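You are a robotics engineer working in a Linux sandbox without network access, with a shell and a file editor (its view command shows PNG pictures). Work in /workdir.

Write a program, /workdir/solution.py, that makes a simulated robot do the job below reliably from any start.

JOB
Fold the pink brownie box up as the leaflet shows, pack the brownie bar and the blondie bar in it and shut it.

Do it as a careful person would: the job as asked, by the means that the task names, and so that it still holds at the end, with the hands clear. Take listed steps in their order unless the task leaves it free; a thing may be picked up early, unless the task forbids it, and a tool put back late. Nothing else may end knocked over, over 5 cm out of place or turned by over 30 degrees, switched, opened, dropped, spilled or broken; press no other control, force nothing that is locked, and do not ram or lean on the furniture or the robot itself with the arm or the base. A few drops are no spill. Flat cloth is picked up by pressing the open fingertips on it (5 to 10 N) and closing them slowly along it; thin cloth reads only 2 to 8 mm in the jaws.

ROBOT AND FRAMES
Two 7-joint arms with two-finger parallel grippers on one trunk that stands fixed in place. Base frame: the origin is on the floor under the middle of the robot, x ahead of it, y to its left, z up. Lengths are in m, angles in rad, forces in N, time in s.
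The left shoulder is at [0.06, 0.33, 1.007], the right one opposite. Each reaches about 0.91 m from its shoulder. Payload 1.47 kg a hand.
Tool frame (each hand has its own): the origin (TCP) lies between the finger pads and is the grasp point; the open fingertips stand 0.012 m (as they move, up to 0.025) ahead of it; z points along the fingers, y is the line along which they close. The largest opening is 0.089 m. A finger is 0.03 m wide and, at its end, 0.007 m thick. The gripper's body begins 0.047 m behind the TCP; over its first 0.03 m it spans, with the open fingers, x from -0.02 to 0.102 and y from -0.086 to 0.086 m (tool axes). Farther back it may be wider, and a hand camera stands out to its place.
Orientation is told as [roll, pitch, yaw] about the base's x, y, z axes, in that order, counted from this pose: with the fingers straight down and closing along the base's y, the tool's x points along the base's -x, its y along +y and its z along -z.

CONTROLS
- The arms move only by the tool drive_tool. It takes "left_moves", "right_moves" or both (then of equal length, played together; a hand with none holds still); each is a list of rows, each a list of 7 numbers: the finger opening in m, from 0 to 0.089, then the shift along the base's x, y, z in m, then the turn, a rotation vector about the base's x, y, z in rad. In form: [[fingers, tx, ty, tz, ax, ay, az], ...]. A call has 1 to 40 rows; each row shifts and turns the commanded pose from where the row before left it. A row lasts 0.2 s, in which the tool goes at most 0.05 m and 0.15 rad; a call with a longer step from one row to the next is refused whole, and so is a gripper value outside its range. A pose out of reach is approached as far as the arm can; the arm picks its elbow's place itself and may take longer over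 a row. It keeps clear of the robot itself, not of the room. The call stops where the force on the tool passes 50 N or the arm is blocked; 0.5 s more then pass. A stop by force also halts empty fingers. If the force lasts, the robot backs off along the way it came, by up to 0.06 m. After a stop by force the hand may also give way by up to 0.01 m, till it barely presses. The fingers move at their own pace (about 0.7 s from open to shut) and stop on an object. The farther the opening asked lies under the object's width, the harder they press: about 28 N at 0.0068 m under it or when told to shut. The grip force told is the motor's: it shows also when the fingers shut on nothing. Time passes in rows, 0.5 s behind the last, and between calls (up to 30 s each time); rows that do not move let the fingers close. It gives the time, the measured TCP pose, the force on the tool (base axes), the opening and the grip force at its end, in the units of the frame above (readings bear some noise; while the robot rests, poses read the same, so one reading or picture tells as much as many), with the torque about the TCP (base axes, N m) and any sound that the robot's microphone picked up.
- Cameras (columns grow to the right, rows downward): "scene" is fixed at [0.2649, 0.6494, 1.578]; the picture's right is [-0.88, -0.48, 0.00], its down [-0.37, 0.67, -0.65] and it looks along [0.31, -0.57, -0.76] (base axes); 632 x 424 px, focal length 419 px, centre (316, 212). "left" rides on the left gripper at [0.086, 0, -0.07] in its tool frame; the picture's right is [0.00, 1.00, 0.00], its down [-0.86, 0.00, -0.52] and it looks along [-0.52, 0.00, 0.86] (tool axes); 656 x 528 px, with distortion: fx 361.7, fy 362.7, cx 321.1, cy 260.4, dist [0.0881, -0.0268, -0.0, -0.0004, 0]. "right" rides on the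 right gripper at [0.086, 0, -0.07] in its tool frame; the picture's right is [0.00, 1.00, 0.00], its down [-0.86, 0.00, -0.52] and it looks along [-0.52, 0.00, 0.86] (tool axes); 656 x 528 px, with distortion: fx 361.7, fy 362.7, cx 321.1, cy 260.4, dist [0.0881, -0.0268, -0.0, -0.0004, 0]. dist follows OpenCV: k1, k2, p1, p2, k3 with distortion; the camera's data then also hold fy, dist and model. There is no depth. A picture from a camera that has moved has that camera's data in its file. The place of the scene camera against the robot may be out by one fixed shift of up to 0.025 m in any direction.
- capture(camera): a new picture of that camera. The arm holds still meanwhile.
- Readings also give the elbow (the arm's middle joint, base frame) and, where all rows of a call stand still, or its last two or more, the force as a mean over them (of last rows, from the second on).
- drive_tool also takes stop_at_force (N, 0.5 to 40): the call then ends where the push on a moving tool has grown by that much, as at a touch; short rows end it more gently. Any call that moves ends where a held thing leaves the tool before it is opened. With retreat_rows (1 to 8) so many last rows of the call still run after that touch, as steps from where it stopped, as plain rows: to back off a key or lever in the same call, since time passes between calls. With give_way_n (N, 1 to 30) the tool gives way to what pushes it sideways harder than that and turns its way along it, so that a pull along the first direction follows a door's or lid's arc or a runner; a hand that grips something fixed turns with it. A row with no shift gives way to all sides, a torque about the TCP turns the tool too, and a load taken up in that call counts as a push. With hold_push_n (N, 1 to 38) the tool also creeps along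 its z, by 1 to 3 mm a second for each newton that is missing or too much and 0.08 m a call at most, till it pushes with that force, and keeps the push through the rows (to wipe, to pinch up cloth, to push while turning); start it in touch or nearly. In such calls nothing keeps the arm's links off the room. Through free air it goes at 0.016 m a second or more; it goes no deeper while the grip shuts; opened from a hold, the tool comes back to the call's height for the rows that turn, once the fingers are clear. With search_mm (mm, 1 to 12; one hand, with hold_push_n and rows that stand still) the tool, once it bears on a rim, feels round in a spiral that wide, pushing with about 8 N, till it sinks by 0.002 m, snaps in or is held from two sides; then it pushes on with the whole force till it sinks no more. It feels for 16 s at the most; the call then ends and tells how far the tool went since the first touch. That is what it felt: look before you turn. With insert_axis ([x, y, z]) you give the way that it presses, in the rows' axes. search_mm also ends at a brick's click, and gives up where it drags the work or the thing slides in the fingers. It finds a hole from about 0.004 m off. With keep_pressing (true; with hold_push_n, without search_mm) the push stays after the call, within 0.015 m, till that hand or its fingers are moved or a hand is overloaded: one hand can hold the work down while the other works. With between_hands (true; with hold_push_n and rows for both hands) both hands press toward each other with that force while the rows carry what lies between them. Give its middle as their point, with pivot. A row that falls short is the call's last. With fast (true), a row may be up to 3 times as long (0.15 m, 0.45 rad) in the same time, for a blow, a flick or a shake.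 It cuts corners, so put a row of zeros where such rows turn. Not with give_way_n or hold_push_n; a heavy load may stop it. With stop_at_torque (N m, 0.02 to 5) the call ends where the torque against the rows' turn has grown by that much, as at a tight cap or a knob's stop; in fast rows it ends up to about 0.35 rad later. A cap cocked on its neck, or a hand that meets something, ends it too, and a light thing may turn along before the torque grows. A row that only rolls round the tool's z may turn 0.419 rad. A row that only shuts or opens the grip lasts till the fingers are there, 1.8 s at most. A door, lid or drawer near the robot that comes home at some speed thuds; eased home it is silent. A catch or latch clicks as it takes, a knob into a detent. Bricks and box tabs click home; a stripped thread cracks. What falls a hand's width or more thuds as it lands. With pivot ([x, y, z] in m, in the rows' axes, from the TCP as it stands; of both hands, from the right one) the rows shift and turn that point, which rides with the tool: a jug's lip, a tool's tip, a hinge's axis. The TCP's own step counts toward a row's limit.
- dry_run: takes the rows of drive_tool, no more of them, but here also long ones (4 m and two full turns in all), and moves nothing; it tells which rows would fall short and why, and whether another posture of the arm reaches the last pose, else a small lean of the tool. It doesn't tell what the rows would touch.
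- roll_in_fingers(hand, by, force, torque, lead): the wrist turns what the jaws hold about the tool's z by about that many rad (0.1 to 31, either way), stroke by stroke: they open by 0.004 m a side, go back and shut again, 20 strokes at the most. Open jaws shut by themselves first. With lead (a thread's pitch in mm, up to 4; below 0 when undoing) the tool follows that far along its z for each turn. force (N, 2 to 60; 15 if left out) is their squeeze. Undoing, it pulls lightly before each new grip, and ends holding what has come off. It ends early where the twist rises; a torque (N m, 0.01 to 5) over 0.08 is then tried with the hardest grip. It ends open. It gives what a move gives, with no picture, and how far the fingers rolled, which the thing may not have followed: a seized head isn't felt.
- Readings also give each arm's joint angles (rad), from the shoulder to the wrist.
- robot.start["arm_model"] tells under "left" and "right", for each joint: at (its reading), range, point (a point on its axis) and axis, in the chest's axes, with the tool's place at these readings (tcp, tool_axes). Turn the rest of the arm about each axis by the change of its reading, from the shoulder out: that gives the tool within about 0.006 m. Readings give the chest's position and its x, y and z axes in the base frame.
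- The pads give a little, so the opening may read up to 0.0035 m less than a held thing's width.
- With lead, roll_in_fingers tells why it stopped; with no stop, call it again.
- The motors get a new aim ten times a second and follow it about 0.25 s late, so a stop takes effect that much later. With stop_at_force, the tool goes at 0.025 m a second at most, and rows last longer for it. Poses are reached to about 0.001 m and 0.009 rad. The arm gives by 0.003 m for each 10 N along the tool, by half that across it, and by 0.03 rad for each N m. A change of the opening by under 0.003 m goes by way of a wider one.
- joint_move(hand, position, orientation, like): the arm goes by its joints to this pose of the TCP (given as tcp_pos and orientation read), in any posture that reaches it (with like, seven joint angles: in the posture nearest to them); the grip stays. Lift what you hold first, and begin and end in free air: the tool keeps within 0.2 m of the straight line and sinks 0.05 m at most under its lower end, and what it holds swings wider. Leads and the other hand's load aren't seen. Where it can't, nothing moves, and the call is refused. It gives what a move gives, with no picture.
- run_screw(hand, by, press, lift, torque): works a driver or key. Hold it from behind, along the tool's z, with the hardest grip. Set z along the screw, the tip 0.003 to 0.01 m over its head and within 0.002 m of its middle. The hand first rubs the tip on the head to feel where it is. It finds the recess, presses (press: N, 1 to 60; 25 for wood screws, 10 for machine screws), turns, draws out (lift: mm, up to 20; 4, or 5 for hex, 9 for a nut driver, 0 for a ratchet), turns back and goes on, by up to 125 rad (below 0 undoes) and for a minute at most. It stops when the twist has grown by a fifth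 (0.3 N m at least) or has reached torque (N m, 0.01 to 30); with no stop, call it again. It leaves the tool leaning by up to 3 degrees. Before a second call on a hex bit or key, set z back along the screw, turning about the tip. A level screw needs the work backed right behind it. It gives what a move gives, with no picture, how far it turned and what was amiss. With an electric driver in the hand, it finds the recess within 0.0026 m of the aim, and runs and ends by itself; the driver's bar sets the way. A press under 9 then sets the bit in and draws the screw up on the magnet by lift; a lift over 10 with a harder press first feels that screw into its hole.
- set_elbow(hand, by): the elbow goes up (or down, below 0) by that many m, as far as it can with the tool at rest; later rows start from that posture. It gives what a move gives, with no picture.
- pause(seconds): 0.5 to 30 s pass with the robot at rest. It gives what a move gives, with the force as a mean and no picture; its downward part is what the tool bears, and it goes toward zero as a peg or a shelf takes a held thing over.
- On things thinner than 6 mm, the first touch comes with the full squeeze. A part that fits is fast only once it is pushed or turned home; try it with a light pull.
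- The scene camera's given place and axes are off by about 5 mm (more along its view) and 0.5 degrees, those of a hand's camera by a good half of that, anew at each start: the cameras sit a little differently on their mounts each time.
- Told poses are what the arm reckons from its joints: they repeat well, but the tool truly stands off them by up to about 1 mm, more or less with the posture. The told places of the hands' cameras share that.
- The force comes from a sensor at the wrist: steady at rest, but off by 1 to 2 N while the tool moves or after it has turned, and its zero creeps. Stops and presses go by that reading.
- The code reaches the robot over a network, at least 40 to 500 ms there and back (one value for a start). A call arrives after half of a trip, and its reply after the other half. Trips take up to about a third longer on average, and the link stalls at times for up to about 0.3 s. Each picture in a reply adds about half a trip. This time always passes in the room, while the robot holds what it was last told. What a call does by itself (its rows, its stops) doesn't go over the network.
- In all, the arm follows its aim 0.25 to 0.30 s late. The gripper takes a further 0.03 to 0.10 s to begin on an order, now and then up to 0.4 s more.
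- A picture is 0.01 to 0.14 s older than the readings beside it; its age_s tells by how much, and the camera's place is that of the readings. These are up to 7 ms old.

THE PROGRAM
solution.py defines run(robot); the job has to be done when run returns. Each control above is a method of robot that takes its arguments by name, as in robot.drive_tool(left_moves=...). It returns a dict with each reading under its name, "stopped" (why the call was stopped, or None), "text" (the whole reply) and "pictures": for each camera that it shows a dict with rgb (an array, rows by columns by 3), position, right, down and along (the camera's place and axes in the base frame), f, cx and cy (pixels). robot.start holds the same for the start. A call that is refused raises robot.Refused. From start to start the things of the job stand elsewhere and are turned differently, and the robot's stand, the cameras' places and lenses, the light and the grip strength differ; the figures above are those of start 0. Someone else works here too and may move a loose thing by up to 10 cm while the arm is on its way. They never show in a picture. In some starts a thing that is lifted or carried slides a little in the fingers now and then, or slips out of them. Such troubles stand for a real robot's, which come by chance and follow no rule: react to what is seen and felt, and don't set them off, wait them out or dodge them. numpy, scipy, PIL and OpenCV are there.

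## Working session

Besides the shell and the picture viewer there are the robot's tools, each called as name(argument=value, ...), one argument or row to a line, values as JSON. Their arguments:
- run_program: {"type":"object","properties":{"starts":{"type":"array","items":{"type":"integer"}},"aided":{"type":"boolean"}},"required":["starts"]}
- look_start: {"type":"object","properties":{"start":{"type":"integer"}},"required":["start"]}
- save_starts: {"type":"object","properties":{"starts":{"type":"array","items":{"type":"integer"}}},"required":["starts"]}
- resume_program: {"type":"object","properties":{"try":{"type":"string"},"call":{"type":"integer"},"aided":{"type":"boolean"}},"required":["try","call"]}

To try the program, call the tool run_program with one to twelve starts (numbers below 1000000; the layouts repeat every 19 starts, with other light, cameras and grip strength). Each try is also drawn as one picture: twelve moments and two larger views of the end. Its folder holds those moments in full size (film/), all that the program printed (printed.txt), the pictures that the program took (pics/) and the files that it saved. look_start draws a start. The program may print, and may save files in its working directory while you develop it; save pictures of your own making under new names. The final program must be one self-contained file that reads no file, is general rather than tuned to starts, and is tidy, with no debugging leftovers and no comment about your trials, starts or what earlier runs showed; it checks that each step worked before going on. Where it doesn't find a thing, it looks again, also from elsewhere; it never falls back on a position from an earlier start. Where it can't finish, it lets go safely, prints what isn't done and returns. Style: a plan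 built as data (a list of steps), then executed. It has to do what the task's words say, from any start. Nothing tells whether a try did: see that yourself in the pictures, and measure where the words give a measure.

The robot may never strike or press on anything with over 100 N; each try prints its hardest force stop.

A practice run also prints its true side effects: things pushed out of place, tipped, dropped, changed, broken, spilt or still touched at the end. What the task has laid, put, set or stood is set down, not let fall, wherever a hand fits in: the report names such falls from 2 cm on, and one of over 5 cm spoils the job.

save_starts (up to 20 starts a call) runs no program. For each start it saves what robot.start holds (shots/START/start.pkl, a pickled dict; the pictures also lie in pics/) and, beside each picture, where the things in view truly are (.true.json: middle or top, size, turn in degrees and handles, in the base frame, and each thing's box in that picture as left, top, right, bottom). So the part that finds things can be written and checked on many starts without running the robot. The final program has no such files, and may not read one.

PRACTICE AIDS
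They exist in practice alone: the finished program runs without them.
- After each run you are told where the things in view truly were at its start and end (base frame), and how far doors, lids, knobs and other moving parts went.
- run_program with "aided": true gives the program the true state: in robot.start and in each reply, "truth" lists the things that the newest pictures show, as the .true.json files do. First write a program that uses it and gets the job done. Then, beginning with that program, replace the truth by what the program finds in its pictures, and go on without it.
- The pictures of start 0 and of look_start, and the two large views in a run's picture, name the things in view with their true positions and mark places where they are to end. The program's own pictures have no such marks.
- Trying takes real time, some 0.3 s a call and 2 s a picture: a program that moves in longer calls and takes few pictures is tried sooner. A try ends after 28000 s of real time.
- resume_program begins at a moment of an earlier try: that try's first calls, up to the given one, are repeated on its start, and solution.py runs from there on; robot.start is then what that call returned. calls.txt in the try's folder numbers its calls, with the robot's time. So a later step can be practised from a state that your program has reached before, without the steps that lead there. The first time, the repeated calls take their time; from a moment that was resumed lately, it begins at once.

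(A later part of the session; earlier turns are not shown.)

View /workdir/m.png

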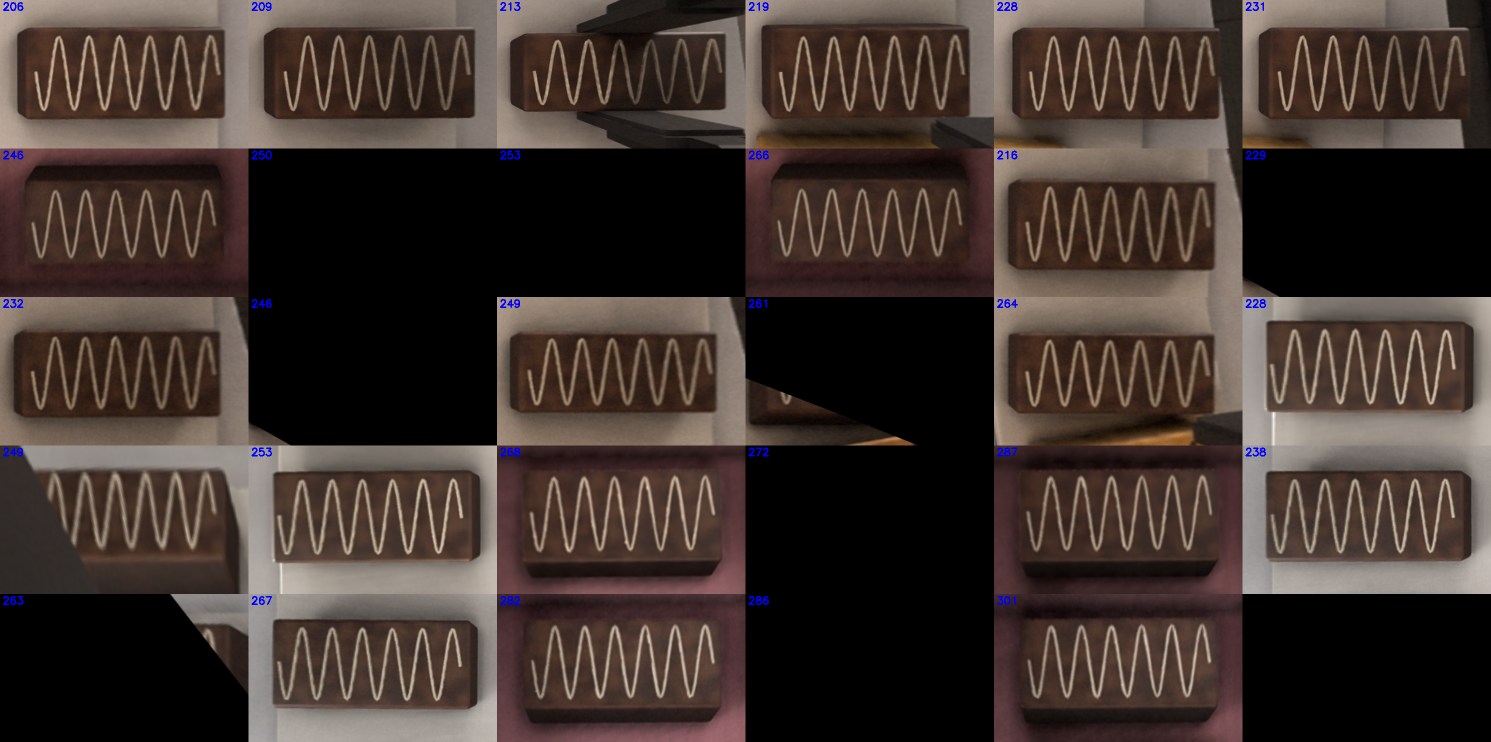

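```bash
cd /workdir/dev && wc -l parts/*.py && cat parts/p4_job.py
```

```text
   94 parts/dbg.py
  248 parts/p1_motion.py
  362 parts/p2_vision.py
  102 parts/p3_fold.py
  629 parts/p4_job.py
 1435 total


# ---------------------------------------------------------------- the job

READY = {"left": (vec(410, 200, 0), (1.3, -0.3, -0.8, 2.0, 0.0, 1.3, -2.6)),
         "right": (vec(410, -200, 0), (0.1, -0.3, 0.3, 2.0, 0.0, 1.3, -2.6))}
PARKED = {"left": Pose(vec(0, 170, 225), ACROSS, 60), "right": Pose(vec(-20, -130, 170), turn(Z, -20), 60)}
TRAY_SPOT = resting_pose(0, 35, lean(Y, 15) * ACROSS)
EASIEST_X = 490.0
UPRIGHT_REACH = 690.0
PAD_GIVE = 0.05
FINGER = 7.0


class Job:
    """The skills, and what is known of the things."""

    def __init__(self, robot):
        self.rig = Rig(robot)
        self.cameras = defaultdict(Camera)
        self.box = make_box()
        self.bars = {name: make_bar(name) for name in ("brownie", "blondie")}
        self.ceiling = max(self.rig.pose(hand).tip[2] for hand in HANDS)
        self.table_edge = self.leaflet = self.slab = self.place = None
        self.rolled = self.locked = False
        self.lifted = set()

    # ---- moving

    def go(self, **ways):
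        self.rig.go(self.box.frame, **ways)
        for hand in ways:
            if self.pose(hand).tip[2] > 62 and not self.pose(hand).push.any():
                self.rig.arms[hand].settle(self.rig.reply)

    def pose(self, hand):
        return self.rig.pose(hand, self.box.frame)

    def over(self, hand, goal, height):
        """Waypoints up to the height and across to above the goal."""
        here = self.pose(hand)
        return [here.moved(0 * Z), here.moved(Z * max(0, height - here.tip[2])), goal.moved(Z * max(0, height - goal.tip[2]))]

    def hop(self, hand, goal, height):
        return self.over(hand, goal, height) + [goal]

    def park(self, aside=0):
        self.rise(110)
        for hand, way in (("right", -1), ("left", 1)):
            spot = PARKED[hand].moved(vec(0, way, 0.5) * aside)
            above = spot.moved((self.pose(hand).tip - spot.tip) * (1, 1, 0))
            self.go(**{hand: [above, spot] if hand == "left" else [spot]})
            self.rig.restore_posture(hand)

    def let_go(self):
        """Ends all pushing and opens fingers that grip something."""
        self.rig.carrying = False
        for hand in HANDS:
            pose, opening = self.pose(hand), self.rig.opening(hand)
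            self.go(**{hand: [pose.moved(0 * Z, gap=min(88.9, opening + 16) if self.rig.grips(hand) else pose.gap)] * 2})

    def rise(self, height):
        self.go(**{hand: self.over(hand, self.pose(hand), height)[:2] for hand in HANDS})

    def hold(self, hand, spot, force, height=70):
        """Presses the card down at the spot."""
        here = self.pose(hand)
        if not here.push.any() or np.linalg.norm(here.tip - spot.tip) > 6:
            self.go(**{hand: self.over(hand, spot, height)})
            self.look()
            self.go(**{hand: pressing(spot, force)})

    # ---- looking

    def views(self, *names):
        links = np.vstack([arm.links() for arm in self.rig.arms.values()])
        return [View(self.cameras[name], self.rig.robot.capture(camera=name)["pictures"][name], links)
                for name in names or HANDS]

    def see(self, *guesses):
        return track(self.box, self.views(), *guesses)

    def look(self, *guesses):
        """Makes sure in the middle of a step that the box is where and how it is thought to be."""
        before = self.box.frame
        if not self.see(*guesses):
            raise Trouble("the box does not look as it should")
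        if apart(before, self.box.frame) > 15:
            raise Trouble("the box has moved")

    def regain(self, *guesses):
        """Finds the box from above, with the hands out of the way."""
        for aside in (0, 90):
            self.park(aside)
            if self.see(*guesses):
                return
        raise Trouble("the box is not to be seen")

    def seek(self, bar):
        """Finds a bar that is not where it was thought to be."""
        for shift in (vec(0, 0, 190), vec(-90, 90, 190), vec(60, -110, 190)):
            spot = Pose(np.clip(self.slab.origin + shift, (380, -300, 0), (640, 0, 2000)), turn(Z, -20), 88.9)
            self.go(right=self.over("right", spot.within(self.box.frame), 110))
            if find_bar(bar, self.views(), 320):
                return
        raise Trouble(f"the {bar.name} is not to be seen")

    def survey(self):
        """Finds the blank, the table, the leaflet and the bars, and learns how the cameras sit."""
        rig, box = self.rig, self.box
        self.glance()
        self.cameras.clear()
        middle = box.frame.out(vec(0, 60, 200)) - 45 * X
        middle[0] = max(middle[0], 410)
        aside = Pose(vec(min(middle[0], 560), middle[1] - 310, middle[2]), turn(Z, -20), 88.9)
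        around = []
        for yaw in (20, 110, 200, 290):
            rig.go(BASE, left=[Pose(middle, turn(Z, yaw), 88.9)], right=[aside])
            around += self.views("left")
            if yaw > 90:
                rig.restore_posture("left")
        others = self.views("right")
        find_blank(box, around)
        calibrate(box, around, {"x": 30, "y": 30, "z": 30, "yaw": 5})
        self.touch_table()
        calibrate(box, around, {"x": 10, "y": 10, "yaw": 2})
        calibrate(box, others, {})
        self.table_edge = find_table_edge(box, around[1:])
        self.leaflet = find_leaflet(box, around + others)
        self.slab = Frame(box.frame.origin + vec(0, -250, SLAB[2] + BAR_HEIGHT / 2), 0.0)
        for bar in self.bars.values():
            bar.state.update(zip("xyz", self.slab.origin))
            if not find_bar(bar, around + others, 320):
                self.seek(bar)
        brownie, blondie = (bar.frame for bar in self.bars.values())
        self.slab = Frame((brownie.origin + blondie.origin) / 2, brownie.yaw)

    def glance(self):
        """Brings the arms into their working posture and finds the blank roughly."""
        self.rise(self.ceiling - self.box.state["z"])
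        for width in (1.0, 1.7):
            for hand, (point, posture) in READY.items():
                self.rig.swing(hand, Pose(point * (1, width, 1) + self.ceiling * Z, UPRIGHT, 88.9), posture)
            self.cameras.clear()
            if find_blank(self.box, self.views("scene", *HANDS)):
                return
        raise Trouble("the blank is not to be seen")

    def touch_table(self):
        """Takes the table's height from a fingertip that presses on the blank."""
        spot = resting_pose(0, 40, ACROSS)
        self.go(left=[spot.moved(25 * Z)])
        unloaded = self.rig.force("left")[2]
        for depth in range(4, 20, 3):
            self.go(left=[spot.moved(-depth * Z, step=6)])
            force = self.rig.force("left")[2] - unloaded
            if force > 5:
                self.box.state["z"] = self.rig.tip("left")[2] - CARD + PAD_GIVE * force
                self.go(left=[spot.moved(25 * Z)])
                return
        raise Trouble("the table is not where it was seen")

    # ---- placing the box

    def choose_place(self, yaw, least_y, front, overhang):
        """A frame for the box that both hands reach: on the table, short of the leaflet and with the front
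        clear of the bars' slab. The near edge, this far out, lies well on or well off the table."""
        x = max(self.table_edge + 85, min(EASIEST_X, self.leaflet - 195))
        if abs(x - overhang - self.table_edge) < 8:
            x = self.table_edge + overhang - 10
        slab = np.vstack([bar.frame.out(ground(0 * Z, 70, 10)[2:-2].reshape(-1, 3)) for bar in self.bars.values()])
        for y in np.arange(least_y, 320, 5):
            place = Frame(vec(x, y, self.box.state["z"]), yaw)
            across, along, _ = place.into(slab).T
            if np.all(along < np.interp(np.abs(across), *front)):
                break
        return place

    def place_blank(self):
        self.place = self.choose_place(-8, 150, ((85, 135, 150), (-205, -160, 300)), 118)
        self.bring()

    def place_tray(self):
        self.place = self.choose_place(-2, 100, ((95, 150, 170), (-105, -60, 300)), 102)
        self.bring()

    def bring(self):
        """Slides the box to its place."""
        for tolerance in (14, 14, 18, 22, 26, 35):
            if apart(self.box.frame, self.place) < tolerance:
                return
            if self.locked:
                self.pull()
            else:
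                self.drag()
            self.box.state.update(zip("xyz", self.place.origin), yaw=self.place.yaw)
            self.rise(110)
            if not self.see():
                self.regain()
        raise Trouble("the box does not slide into place")

    def drag(self):
        """Slides the blank under the pressing fingertips of both hands."""
        frame, flat = self.box.frame, self.box.state["near side"] < 10
        inboard = np.clip(self.table_edge + 35 - frame.out(155 * Y)[0], 0, 50)
        spots = {"right": resting_pose(0, -105 if flat else -5, turn(Z, -20 - max(0, frame.yaw)) * lean(-Y, 15 if flat else 8)),
                 "left": resting_pose(inboard, 155, ACROSS)}
        self.go(**{hand: self.over(hand, spot, 30 if flat else 100) for hand, spot in spots.items()})
        self.look()
        self.go(**{hand: pressing(spot, 12) for hand, spot in spots.items()})
        self.rig.go(BASE, **{hand: carried(self.pose(hand), self.box.frame, self.place, 1.2) for hand in HANDS})

    def pull(self):
        """Slides the tray by its front wall."""
        grip = Pose(vec(0, -78, 30), UPRIGHT, 30)
        self.go(left=self.over("left", PARKED["left"], 225), right=self.over("right", grip, 70))
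        self.look()
        self.go(right=[grip, replace(grip, gap=6), replace(grip, gap=6)])
        way = carried(self.pose("right"), self.box.frame, self.place)
        self.rig.go(BASE, right=way + way[-1:] * 2 + [replace(way[-1], gap=30)] * 2)

    # ---- folding

    def stroke(self, hand, panel, stations):
        """Runs a stroke while the other hand braces the card against it; gives the force at its end."""
        hold, poses = self.pose(OTHER[hand]), panel.stroke(stations)
        brace = [replace(hold, push=hold.push[2] * Z - 0.6 * (pose.push @ panel.inward) * panel.inward) for pose in poses]
        self.go(**{hand: poses, OTHER[hand]: brace})
        return self.rig.force(hand)

    def pry(self, part, panel):
        """Raises a short panel off the table by the friction of a pad pushed against its edge."""
        for squeeze in (14, 14, 18):
            if self.box.state[part] > 12:
                return
            self.go(left=[panel.pad(*touch_edge(0)[0])])
            loaded = self.stroke("left", panel, touch_edge(squeeze) + [(angle, -2, 0, 8, squeeze, 0.31 * squeeze) for angle in (14, 60)])
            free = self.stroke("left", panel, [(60, 0, 0, 8, 0, 0), (50, 10, 0, 8, 0, 0), (22, 12, 0, 8, 0, 0)])
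            self.look({part: 24 if np.linalg.norm(loaded - free) > 2 else 0})
        if self.box.state[part] <= 12:
            raise Trouble("its edge does not come off the table")

    def crease(self, panel, angle, seconds, release):
        """Bends a half-raised panel to the angle, holds it there and eases it back; it keeps about half of the bend."""
        stations = [(22, 10, 9, 8, 0, 0), (22, 0, 9, 8, 0, 0), (40, -1, 9, 8, 3, 3), (70, 0, 9, 8, 0, 4)]
        self.stroke("left", panel, stations + [(angle, 0, 9, 5, 0, 4)] * (1 + seconds * 5))
        self.go(left=[panel.pad(now, 0, 9, 5, 0, 0) for now in np.linspace(angle - 15, release, 6)]
                + [panel.pad(release, 0, 9, 5, 0, 0).moved(45 * Z)])

    def fold_side(self, side):
        panel = Panel(vec(76, 22, 0) * (side, 1, 1), -side * X, 46, ACROSS)
        self.go(left=self.over("left", panel.pad(*touch_edge(0)[0]), 70))
        self.hold("right", resting_pose(-35 * side, -22, lean(-Y, 30)), 28, 25)
        self.pry(SIDES[side] + " side", panel)
        self.crease(panel, 135, 6, 54)

    def fold_ear(self, side, end):
        """Sweeps an ear of a raised side round and holds it bent back, so that it stays square."""
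        hand, wrist = ("left", ALONG) if end > 0 else ("right", UPRIGHT)

        def at(angle, off=0.0):
            along, normal = vec(-side * sin(angle), end * cos(angle), 0), vec(side * cos(angle), end * sin(angle), 0)
            stand_off = HALF + off + np.abs(normal) @ vec(15, 7, 0)
            return Pose(vec(80 * side, 78 * end, 16) + np.interp(angle, (0, 60), (45, 34)) * along + stand_off * normal,
                        lean(end * Y, 12) * wrist, 0.0)
        self.go(**{hand: self.over(hand, at(0, 14), 70)})
        if end > 0:
            self.hold("right", resting_pose(0, -35, lean(-Y, 25)), 15, 25)
        else:
            self.hold("left", TRAY_SPOT, 25)
        sweep = [at(angle) for angle in np.linspace(0, 163, 14)]
        self.go(**{hand: [at(0, 14)] * 2 + sweep + sweep[-1:] * 18})
        self.go(**{hand: [at(angle) for angle in (145, 120, 95, 70)] + [at(70).moved(55 * Z)]})

    def raise_front(self):
        panel = Panel(-81.5 * Y, Y, 99.5, UPRIGHT)
        self.go(right=self.over("right", panel.pad(*touch_edge(0)[0]), 90))
        self.hold("left", TRAY_SPOT, 25)
        if self.box.state["front wall"] < 20:
            self.go(right=[panel.pad(*touch_edge(0)[0])])
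            self.stroke("right", panel, touch_edge(7) + [(6, -2, 0, 8, 7, 0.4), (17, -3, 0, 8, 7, 1), (2, -2, 0, 8, 7, 0), (2, 6, 0, 8, 0, 0)])
            self.stroke("right", panel, touch_edge(5) + [(15, -3, 2, 25, 5, 1), (40, -3, 9, 25, 0, 2)])
        else:
            self.stroke("right", panel, [(15, 12, 9, 25, 0, 0), (20, -3, 9, 25, 0, 0), (40, -3, 9, 25, 0, 2)])
        self.stroke("right", panel, [(45, -3, 9, 25, 0, 2), (55, -2, 9, 20, 0, 2), (75, -2, 9, 8, 0, 2)] + [(94, -2, 9, 8, 0, 2)] * 8)
        self.go(right=[panel.pad(now, 0, 9, 8, 0, 0) for now in np.linspace(80, 35, 4)] + [panel.pad(35, 0, 9, 8, 0, 0).moved(58 * Z)])

    def lock_front(self):
        """Makes the front a double wall round the ears and presses its tabs home."""
        if not self.clicks():
            self.roll_inner_wall()
            self.seat_tabs()
        for x in (0, -42, 42):
            top = Pose(vec(x, -76, 51), UPRIGHT, 0)
            self.go(right=self.over("right", top, 60) + [replace(top, push=-force * Z, step=4) for force in (3, 8, 14, 22, 32, 32, 32)])
            if self.clicks() >= 2:
                break
        self.go(right=[top.moved(30 * Z)], left=self.over("left", self.pose("left"), 85))
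        if not self.clicks():
            raise Trouble("the tabs did not click")
        self.locked = True

    def clicks(self):
        return self.rig.heard.count("click")

    def press_ears(self):
        """Bears on the back ears, which brings the sides upright and the front ears down under the wall's top."""
        ears = Pose(vec(0, 82, 52), ACROSS, 88.9, step=6)
        self.go(left=self.hop("left", ears.moved(12 * Z), 75))
< truncated lines 317-356 >
...ds a wing only to upright: it has to stay springy, since its friction is what keeps the lid shut."""
        panel = Panel(vec(71.8 * side, 235, 0), -side * X, 37.9, ACROSS)
        self.make_way(panel)
        self.hold("right", resting_pose(35, 190, lean(-Y, 30)) if side < 0 else resting_pose(-10, 185, turn(Z, -25) * lean(-Y, 30)), 28, 75)
        self.pry(SIDES[side] + " wing", panel)
        self.crease(panel, 92, 0, 37)

    def make_way(self, panel):
        """Draws the right hand back over the tray and takes the left one to a panel of the lid."""
        self.go(right=self.over("right", Pose(vec(0, np.clip(self.pose("right").tip[1], 0, 90), 80), lean(-Y, 20), 0), 75))
        self.go(left=self.over("left", panel.pad(*touch_edge(0)[0]), 70))

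    def fold_flap(self):
        panel = Panel(282.3 * Y, -Y, 39.2, ALONG)
        self.make_way(panel)
        self.hold("right", resting_pose(0, 190, lean(-Y, 30)), 28, 75)
        self.pry("flap", panel)
        panel = replace(panel, gap=0.0, lead=-6.5)
        self.go(left=self.hop("left", panel.pad(22, 10, 9, 8, 0, 0), 32))
        self.crease(panel, 152, 5, 84)

    def raise_back(self):
        """Starts the back wall's crease by turning the lid at its near wing, then pushes the lid over."""
        lid = Panel(81.5 * Y, -Y, 201, ACROSS, 0.0, -15.0)

        def on_wing(angle, gap):
            point = lid.hinge + vec(-71.8 - 0.3 * gap, 0, HALF) + 115 * lid.radial(angle) + 14 * lid.tangent(angle)
            return Pose(point, lean(Y, 20 - angle) * ACROSS, gap)
        self.hold("right", resting_pose(0, 10, lean(-Y, 25)), 10, 75)
        firmly = [replace(self.pose("right"), push=-25 * Z)]
        if self.box.state["back wall"] < 20:
            self.go(left=self.hop("left", on_wing(0, 48), 70))
            self.go(left=[on_wing(0, gap) for gap in range(48, -1, -8)])
            self.go(left=[on_wing(angle, 0) for angle in (0, *range(0, 55, 6))] + [on_wing(54, 0)] * 15, right=firmly)
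            self.go(left=[on_wing(angle, 0) for angle in (46, 38, 30)] + [on_wing(30, 48)])
        self.get_behind(lid)
        self.go(right=firmly)
        self.stroke("left", lid, [(11, 15, 22, 25, 0, 0), (11, 1, 22, 25, 0, 0), (55, 1, 25, 25, 0, 0), (80, 0, 25, 25, 0, 0)])
        self.stroke("left", lid, [(80, 0, 25, 25, 0, 0)] + [(104, 0, 25, 25, 0, 0)] * 20)
        self.go(left=[lid.pad(now, 3, 25, 25, 0, 0) for now in range(90, 15, -10)])

    def get_behind(self, lid):
        """Takes the left hand round to the outside of the lid."""
        _, along, height = self.pose("left").tip
        self.go(left=self.hop("left", lid.pad(11, 15, 22, 25, 0, 0), 0 if along > 260 and height < 50 else max(135, height)))

    # ---- packing and shutting

    def grip_on(self, bar):
        """The right hand's pose round a bar, in the bar's frame; for a far bar it leans toward the shoulder."""
        frame = bar.frame
        toward = (self.rig.arms["right"].points[1] * 1e3 - frame.origin) * (1, 1, 0)
        tilt = np.clip((np.linalg.norm(toward) - UPRIGHT_REACH) / 4.5, 0, 25)
        rot = lean(toward, tilt) * turn(Z, (frame.yaw + 195) % 180 - 195)
        return Pose(frame.origin - (4 - 0.3 * tilt) * Z, rot, 70).within(frame)

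    def pack(self, name):
        bar = self.bars[name]
        self.go(left=self.over("left", PARKED["left"].moved(80 * Y), 225))
        if bar.name in self.lifted and self.packed(bar):
            return
        grip = self.pick_up(bar)
        source = grip.out_of(bar.frame)
        try:
            self.put_in(bar, grip)
        except Trouble:
            if self.rig.grips("right"):
                self.go(right=self.over("right", source.within(self.box.frame), 70))
                self.set_down(source.within(self.box.frame))
            raise
        if not self.packed(bar):
            raise Trouble("the bar does not lie in the box")

    def pick_up(self, bar):
        """Grips the bar no harder than it takes, since it may be soft; gives the grip in the bar's frame."""
        grip = self.close_in(bar)
        self.descend(bar, grip)
        self.lifted.add(bar.name)
        for gap in (38.0, 34.9):
            self.rig.go(bar.frame, right=[replace(grip, gap=gap)] * 5)
            if self.rig.grips("right", 2.2):
                self.rig.carrying = True
                return replace(grip, gap=gap)
        raise Trouble("the bar is not in the fingers")

    def close_in(self, bar):
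        """Brings the open fingers to just over the bar, following it if it has moved; gives the grip."""
        for _ in range(6):
            self.go(right=self.over("right", self.grip_on(bar).out_of(bar.frame).within(self.box.frame), 80))
            if self.relocate(bar) > 40:
                continue
            play, walls = (self.play_beside(bar, thing) for thing in (self.other_than(bar), self.box))
            if play < 7 and not self.inside(bar):
                self.stagger()
                continue
            grip = replace(self.grip_on(bar), gap=BAR_WIDTH + np.clip(min(play, walls - 6), 7, 24))
            self.descend(bar, grip.moved(30 * Z))
            if self.relocate(bar) < 6:
                return replace(self.grip_on(bar), gap=grip.gap)
        raise Trouble("the fingers find no way round the bar")

    def relocate(self, bar):
        """Looks where the bar lies, and on what; gives how far that is from where it was thought to be."""
        before = bar.frame
        for _ in range(2):
            if not find_bar(bar, self.views(), 320):
                self.seek(bar)
                return np.inf
            on_slab = np.all(np.abs(self.slab.into(bar.frame.origin))[:2] < SLAB[:2] / 2)
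            height = self.box.state["z"] + BAR_HEIGHT / 2 + (SLAB[2] if on_slab else CARD if self.inside(bar) else 0)
            if abs(height - bar.state["z"]) < 1:
                break
            bar.state["z"] = height
        return np.linalg.norm(bar.frame.origin - before.origin) + abs(bar.frame.yaw - before.yaw) / 2

    def descend(self, bar, pose):
        """Lowers the right hand to a pose in the bar's frame."""
        free, height = self.rig.force("right")[2], self.rig.pose("right", bar.frame).tip[2]
        self.rig.go(bar.frame, right=[pose.moved((height - pose.tip[2]) * Z), replace(pose, step=12)])
        if self.rig.force("right")[2] > free + 4:
            raise Trouble("the fingers have landed on something")

    def play_beside(self, bar, thing):
        """The room that the thing leaves beside a finger on the bar's flank (mm)."""
        along, across, up = bar.frame.into(thing.points()).T
        return np.min(np.abs(across[(np.abs(along) < 18) & (up < 45)]), initial=99) - BAR_WIDTH / 2 - FINGER

    def stagger(self):
        """Slides two bars that lie too close for a finger past each other, lengthwise."""
        first, second = self.bars.values()
        ahead = second.frame.into(first.frame.origin)[0]
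        forward = second.frame.rot.apply(np.copysign(1, ahead) * X)
        for bar, way in ((first, forward), (second, -forward)):
            way, by = np.sign(way @ bar.frame.rot.apply(X)) * X, (76 - abs(ahead)) / 2
            behind = self.grip_on(bar).moved(-73 * way, gap=16)
            self.go(right=self.over("right", behind.out_of(bar.frame).within(self.box.frame), 80))
            self.descend(bar, behind)
            self.rig.go(bar.frame, right=[behind.moved((8 + by) * way, step=6), behind.moved(by * way)])
            bar.state.update(zip("xyz", bar.frame.out(by * way)))

    def put_in(self, bar, grip):
        """Carries the bar low over the table, then over the wall, and lays it in the free half of the box."""
        other = self.other_than(bar)
        side = -1 if self.inside(other) and self.box.frame.into(other.frame.origin)[0] > 0 else 1
        turned = np.degrees(grip.rot.as_euler("zyx")[0])
        bed = grip.out_of(Frame(vec(30 * side, 0, CARD + BAR_HEIGHT / 2), -90 + 180 * round(turned / 180)))
        start = self.pose("right").moved(28 * Z)
        short = max(0, 1 - 145 / np.abs(start.tip[:2]).max())
        brink = start.moved(short * (bed.tip - start.tip) * (1, 1, 0))
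        self.go(right=[start, brink])
        self.look()
        free = self.rig.force("right")[2]
        self.go(right=[bed.moved((brink.tip - bed.tip) * (1, 1, 0) + 57 * Z)] * 2 + [bed.moved(57 * Z)] * 2 + [bed.moved(30 * Z, step=14)])
        if self.rig.force("right")[2] > free + 4:
            raise Trouble("something is in the bar's way")
        self.look()
        self.set_down(bed)

    def set_down(self, bed):
        """Lowers the bar until it is borne, and lets it go."""
        free = self.rig.force("right")[2]
        for height in (10, 0):
            self.go(right=[bed.moved(height * Z, step=4 + height)])
            if self.rig.force("right")[2] > free + 4:
                break
        self.rig.carrying = False
        self.go(right=[replace(self.pose("right"), gap=53)] * 2)

    def other_than(self, bar):
        return next(each for each in self.bars.values() if each is not bar)

    def inside(self, bar):
        return np.abs(self.box.frame.into(bar.frame.origin)).max() < 60

    def packed(self, bar):
        """Looks into the box. The bar has to lie in it and, if it is the first, to leave one half free."""
        self.go(right=self.over("right", Pose(vec(0, -40, 130), turn(Z, -20), 88.9), 80))
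        self.rig.restore_posture("right")
        before = dict(bar.state)
        bar.state.update(zip("xyz", self.box.frame.out((CARD + BAR_HEIGHT / 2) * Z)))
        if not find_bar(bar, self.views("right"), 60) or not self.inside(bar):
            bar.state = before
            return False
        across = self.box.frame.into(bar.points())[:, 0]
        return self.inside(self.other_than(bar)) or across.min() > -4 or across.max() < 4 or np.abs(across).max() > 66

    def shut_lid(self):
        """Brings the lid over with both wings squeezed in, tucks the flap behind the front wall and presses it home."""
        back = Panel(vec(64, 81.5, 0), -Y, 201, ACROSS, 76.0, -15.0)
        lid = replace(back, hinge=vec(64, 81.5, 48), length=153)
        slanted = lean(-Y, 25)
        self.get_behind(back)
        self.hold("right", Pose(vec(0, -73, 52.5), slanted, 0), 20, 80)
        self.stroke("left", back, [(11, 15, 22, 25, 0, 0), (14, 2, 22, 25, 0, 0), (30, 1, 25, 25, 0, 0), (90, 0, 33, 25, 0, 0)])
        self.stroke("left", lid, [(90, 0, 33, 25, 0, 0), (122, 0, 33, 28, 0, 0)])
        self.go(left=[cupping_pose(122, 100)],
                right=self.over("right", Pose(vec(-125, -75, 80), lean(-Y, 10), 0), 80) + [poking_pose(122, 120).moved(0 * Z), poking_pose(122, 100)])
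        self.look({"back wall": 90, "lid": 31})
        squeeze = [(122, 90, 1), (122, 80, 4), (122, 73, 7), (122, 67.5, 11), (122, 67.5, 11)]
        lower = [(angle, 67.5, 11) for angle in range(126, 159, 4)]
        for stations in (squeeze, lower, [(158, 90)]):
            self.go(left=[cupping_pose(*station) for station in stations], right=[poking_pose(*station) for station in stations])
        self.look({"lid": 67, "near wing": 88, "far wing": 88})
        self.go(left=[cupping_pose(163, 90, 0, 5)], right=[Pose(vec(-110, -105, 70), UPRIGHT, 0), Pose(vec(0, -105, 57), slanted, 0)])
        self.go(right=[Pose(vec(0, -76, 56), slanted, 0, step=8)])
        self.go(left=[cupping_pose(170, 90, 0, 5)], right=[Pose(vec(0, -79, 56), slanted, 0, step=1)])
        self.go(right=[Pose(vec(0, -130, 80), turn(Z, -15) * slanted, 0)])
        for angle in (175, 180, 182):
            self.go(left=[cupping_pose(angle, 90, 0, 5)])
        self.park()


# ---------------------------------------------------------------- the plan

@dataclass
class Step:
    """A skill with its arguments. For each part that it folds: the angle to be expected, and the least that will do."""
    title: str
    skill: object
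    arguments: tuple = ()
    folds: dict = field(default_factory=dict)


PLAN = [
    Step("find the blank and the bars", Job.survey),
    Step("slide the blank to where both hands reach it", Job.place_blank),
    Step("fold the near side up", Job.fold_side, (-1,), {"near side": (78, 64)}),
    Step("fold the far side up", Job.fold_side, (1,), {"far side": (78, 64)}),
    Step("turn the far back ear in", Job.fold_ear, (1, 1), {"far back ear": (90, 70)}),
    Step("turn the near back ear in", Job.fold_ear, (-1, 1), {"near back ear": (90, 70)}),
    Step("turn the far front ear in", Job.fold_ear, (1, -1), {"far front ear": (90, 65)}),
    Step("turn the near front ear in", Job.fold_ear, (-1, -1), {"near front ear": (90, 65)}),
    Step("fold the front wall up", Job.raise_front, (), {"front wall": (44, 30)}),
    Step("roll the inner wall over and lock it", Job.lock_front, (), {"front wall": (90, 82)}),
    Step("slide the tray to where both hands reach the lid", Job.place_tray),
    Step("fold the near wing up", Job.fold_wing, (-1,), {"near wing": (45, 32)}),
    Step("fold the far wing up", Job.fold_wing, (1,), {"far wing": (45, 32)}),
    Step("fold the flap up", Job.fold_flap, (), {"flap": (92, 76)}),
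    Step("fold the back wall up", Job.raise_back, (), {"back wall": (41, 28), "lid": (6, -20)}),
    Step("pack the brownie bar", Job.pack, ("brownie",)),
    Step("pack the blondie bar", Job.pack, ("blondie",)),
    Step("shut the lid", Job.shut_lid, (), {"back wall": (90, 80), "lid": (90, 84), "near wing": (90, 70), "far wing": (90, 70)}),
]
ATTEMPTS = 4


def carry_out(job, step):
    """Does the step and checks it; after a trouble it finds the box anew and tries again. Tells whether it worked."""
    state = job.box.state
    stages = [{part: state[part] + share * (angle - state[part]) for part, (angle, _) in step.folds.items()}
              for share in (1, 0, 0.3, 0.7)][:4 if step.folds else 1]

    def unfolded():
        return [part for part, (_, least) in step.folds.items() if job.box.state[part] < least]
    for attempt in range(ATTEMPTS):
        try:
            if job.place and (attempt or apart(job.box.frame, job.place) > 45):
                job.let_go()
                job.regain(*stages[1:] + stages[:1])
                job.bring()
            step.skill(job, *step.arguments)
            if step.folds and (not job.see(*stages[:2]) or unfolded()):
                job.regain(*stages)
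            if not unfolded():
                return True
            print(f"{step.title}: the {unfolded()[0]} has not stayed folded")
        except (Trouble, job.rig.robot.Refused) as trouble:
            print(f"{step.title}: {trouble}")
    return False


def run(robot):
    job = Job(robot)
    for number, step in enumerate(PLAN):
        if not carry_out(job, step):
            with suppress(Trouble, robot.Refused):
                job.let_go()
                job.rise(110)
            print("Not done:", "; ".join(step.title for step in PLAN[number:]))
            return
    print("The box is folded, packed and shut.")
```

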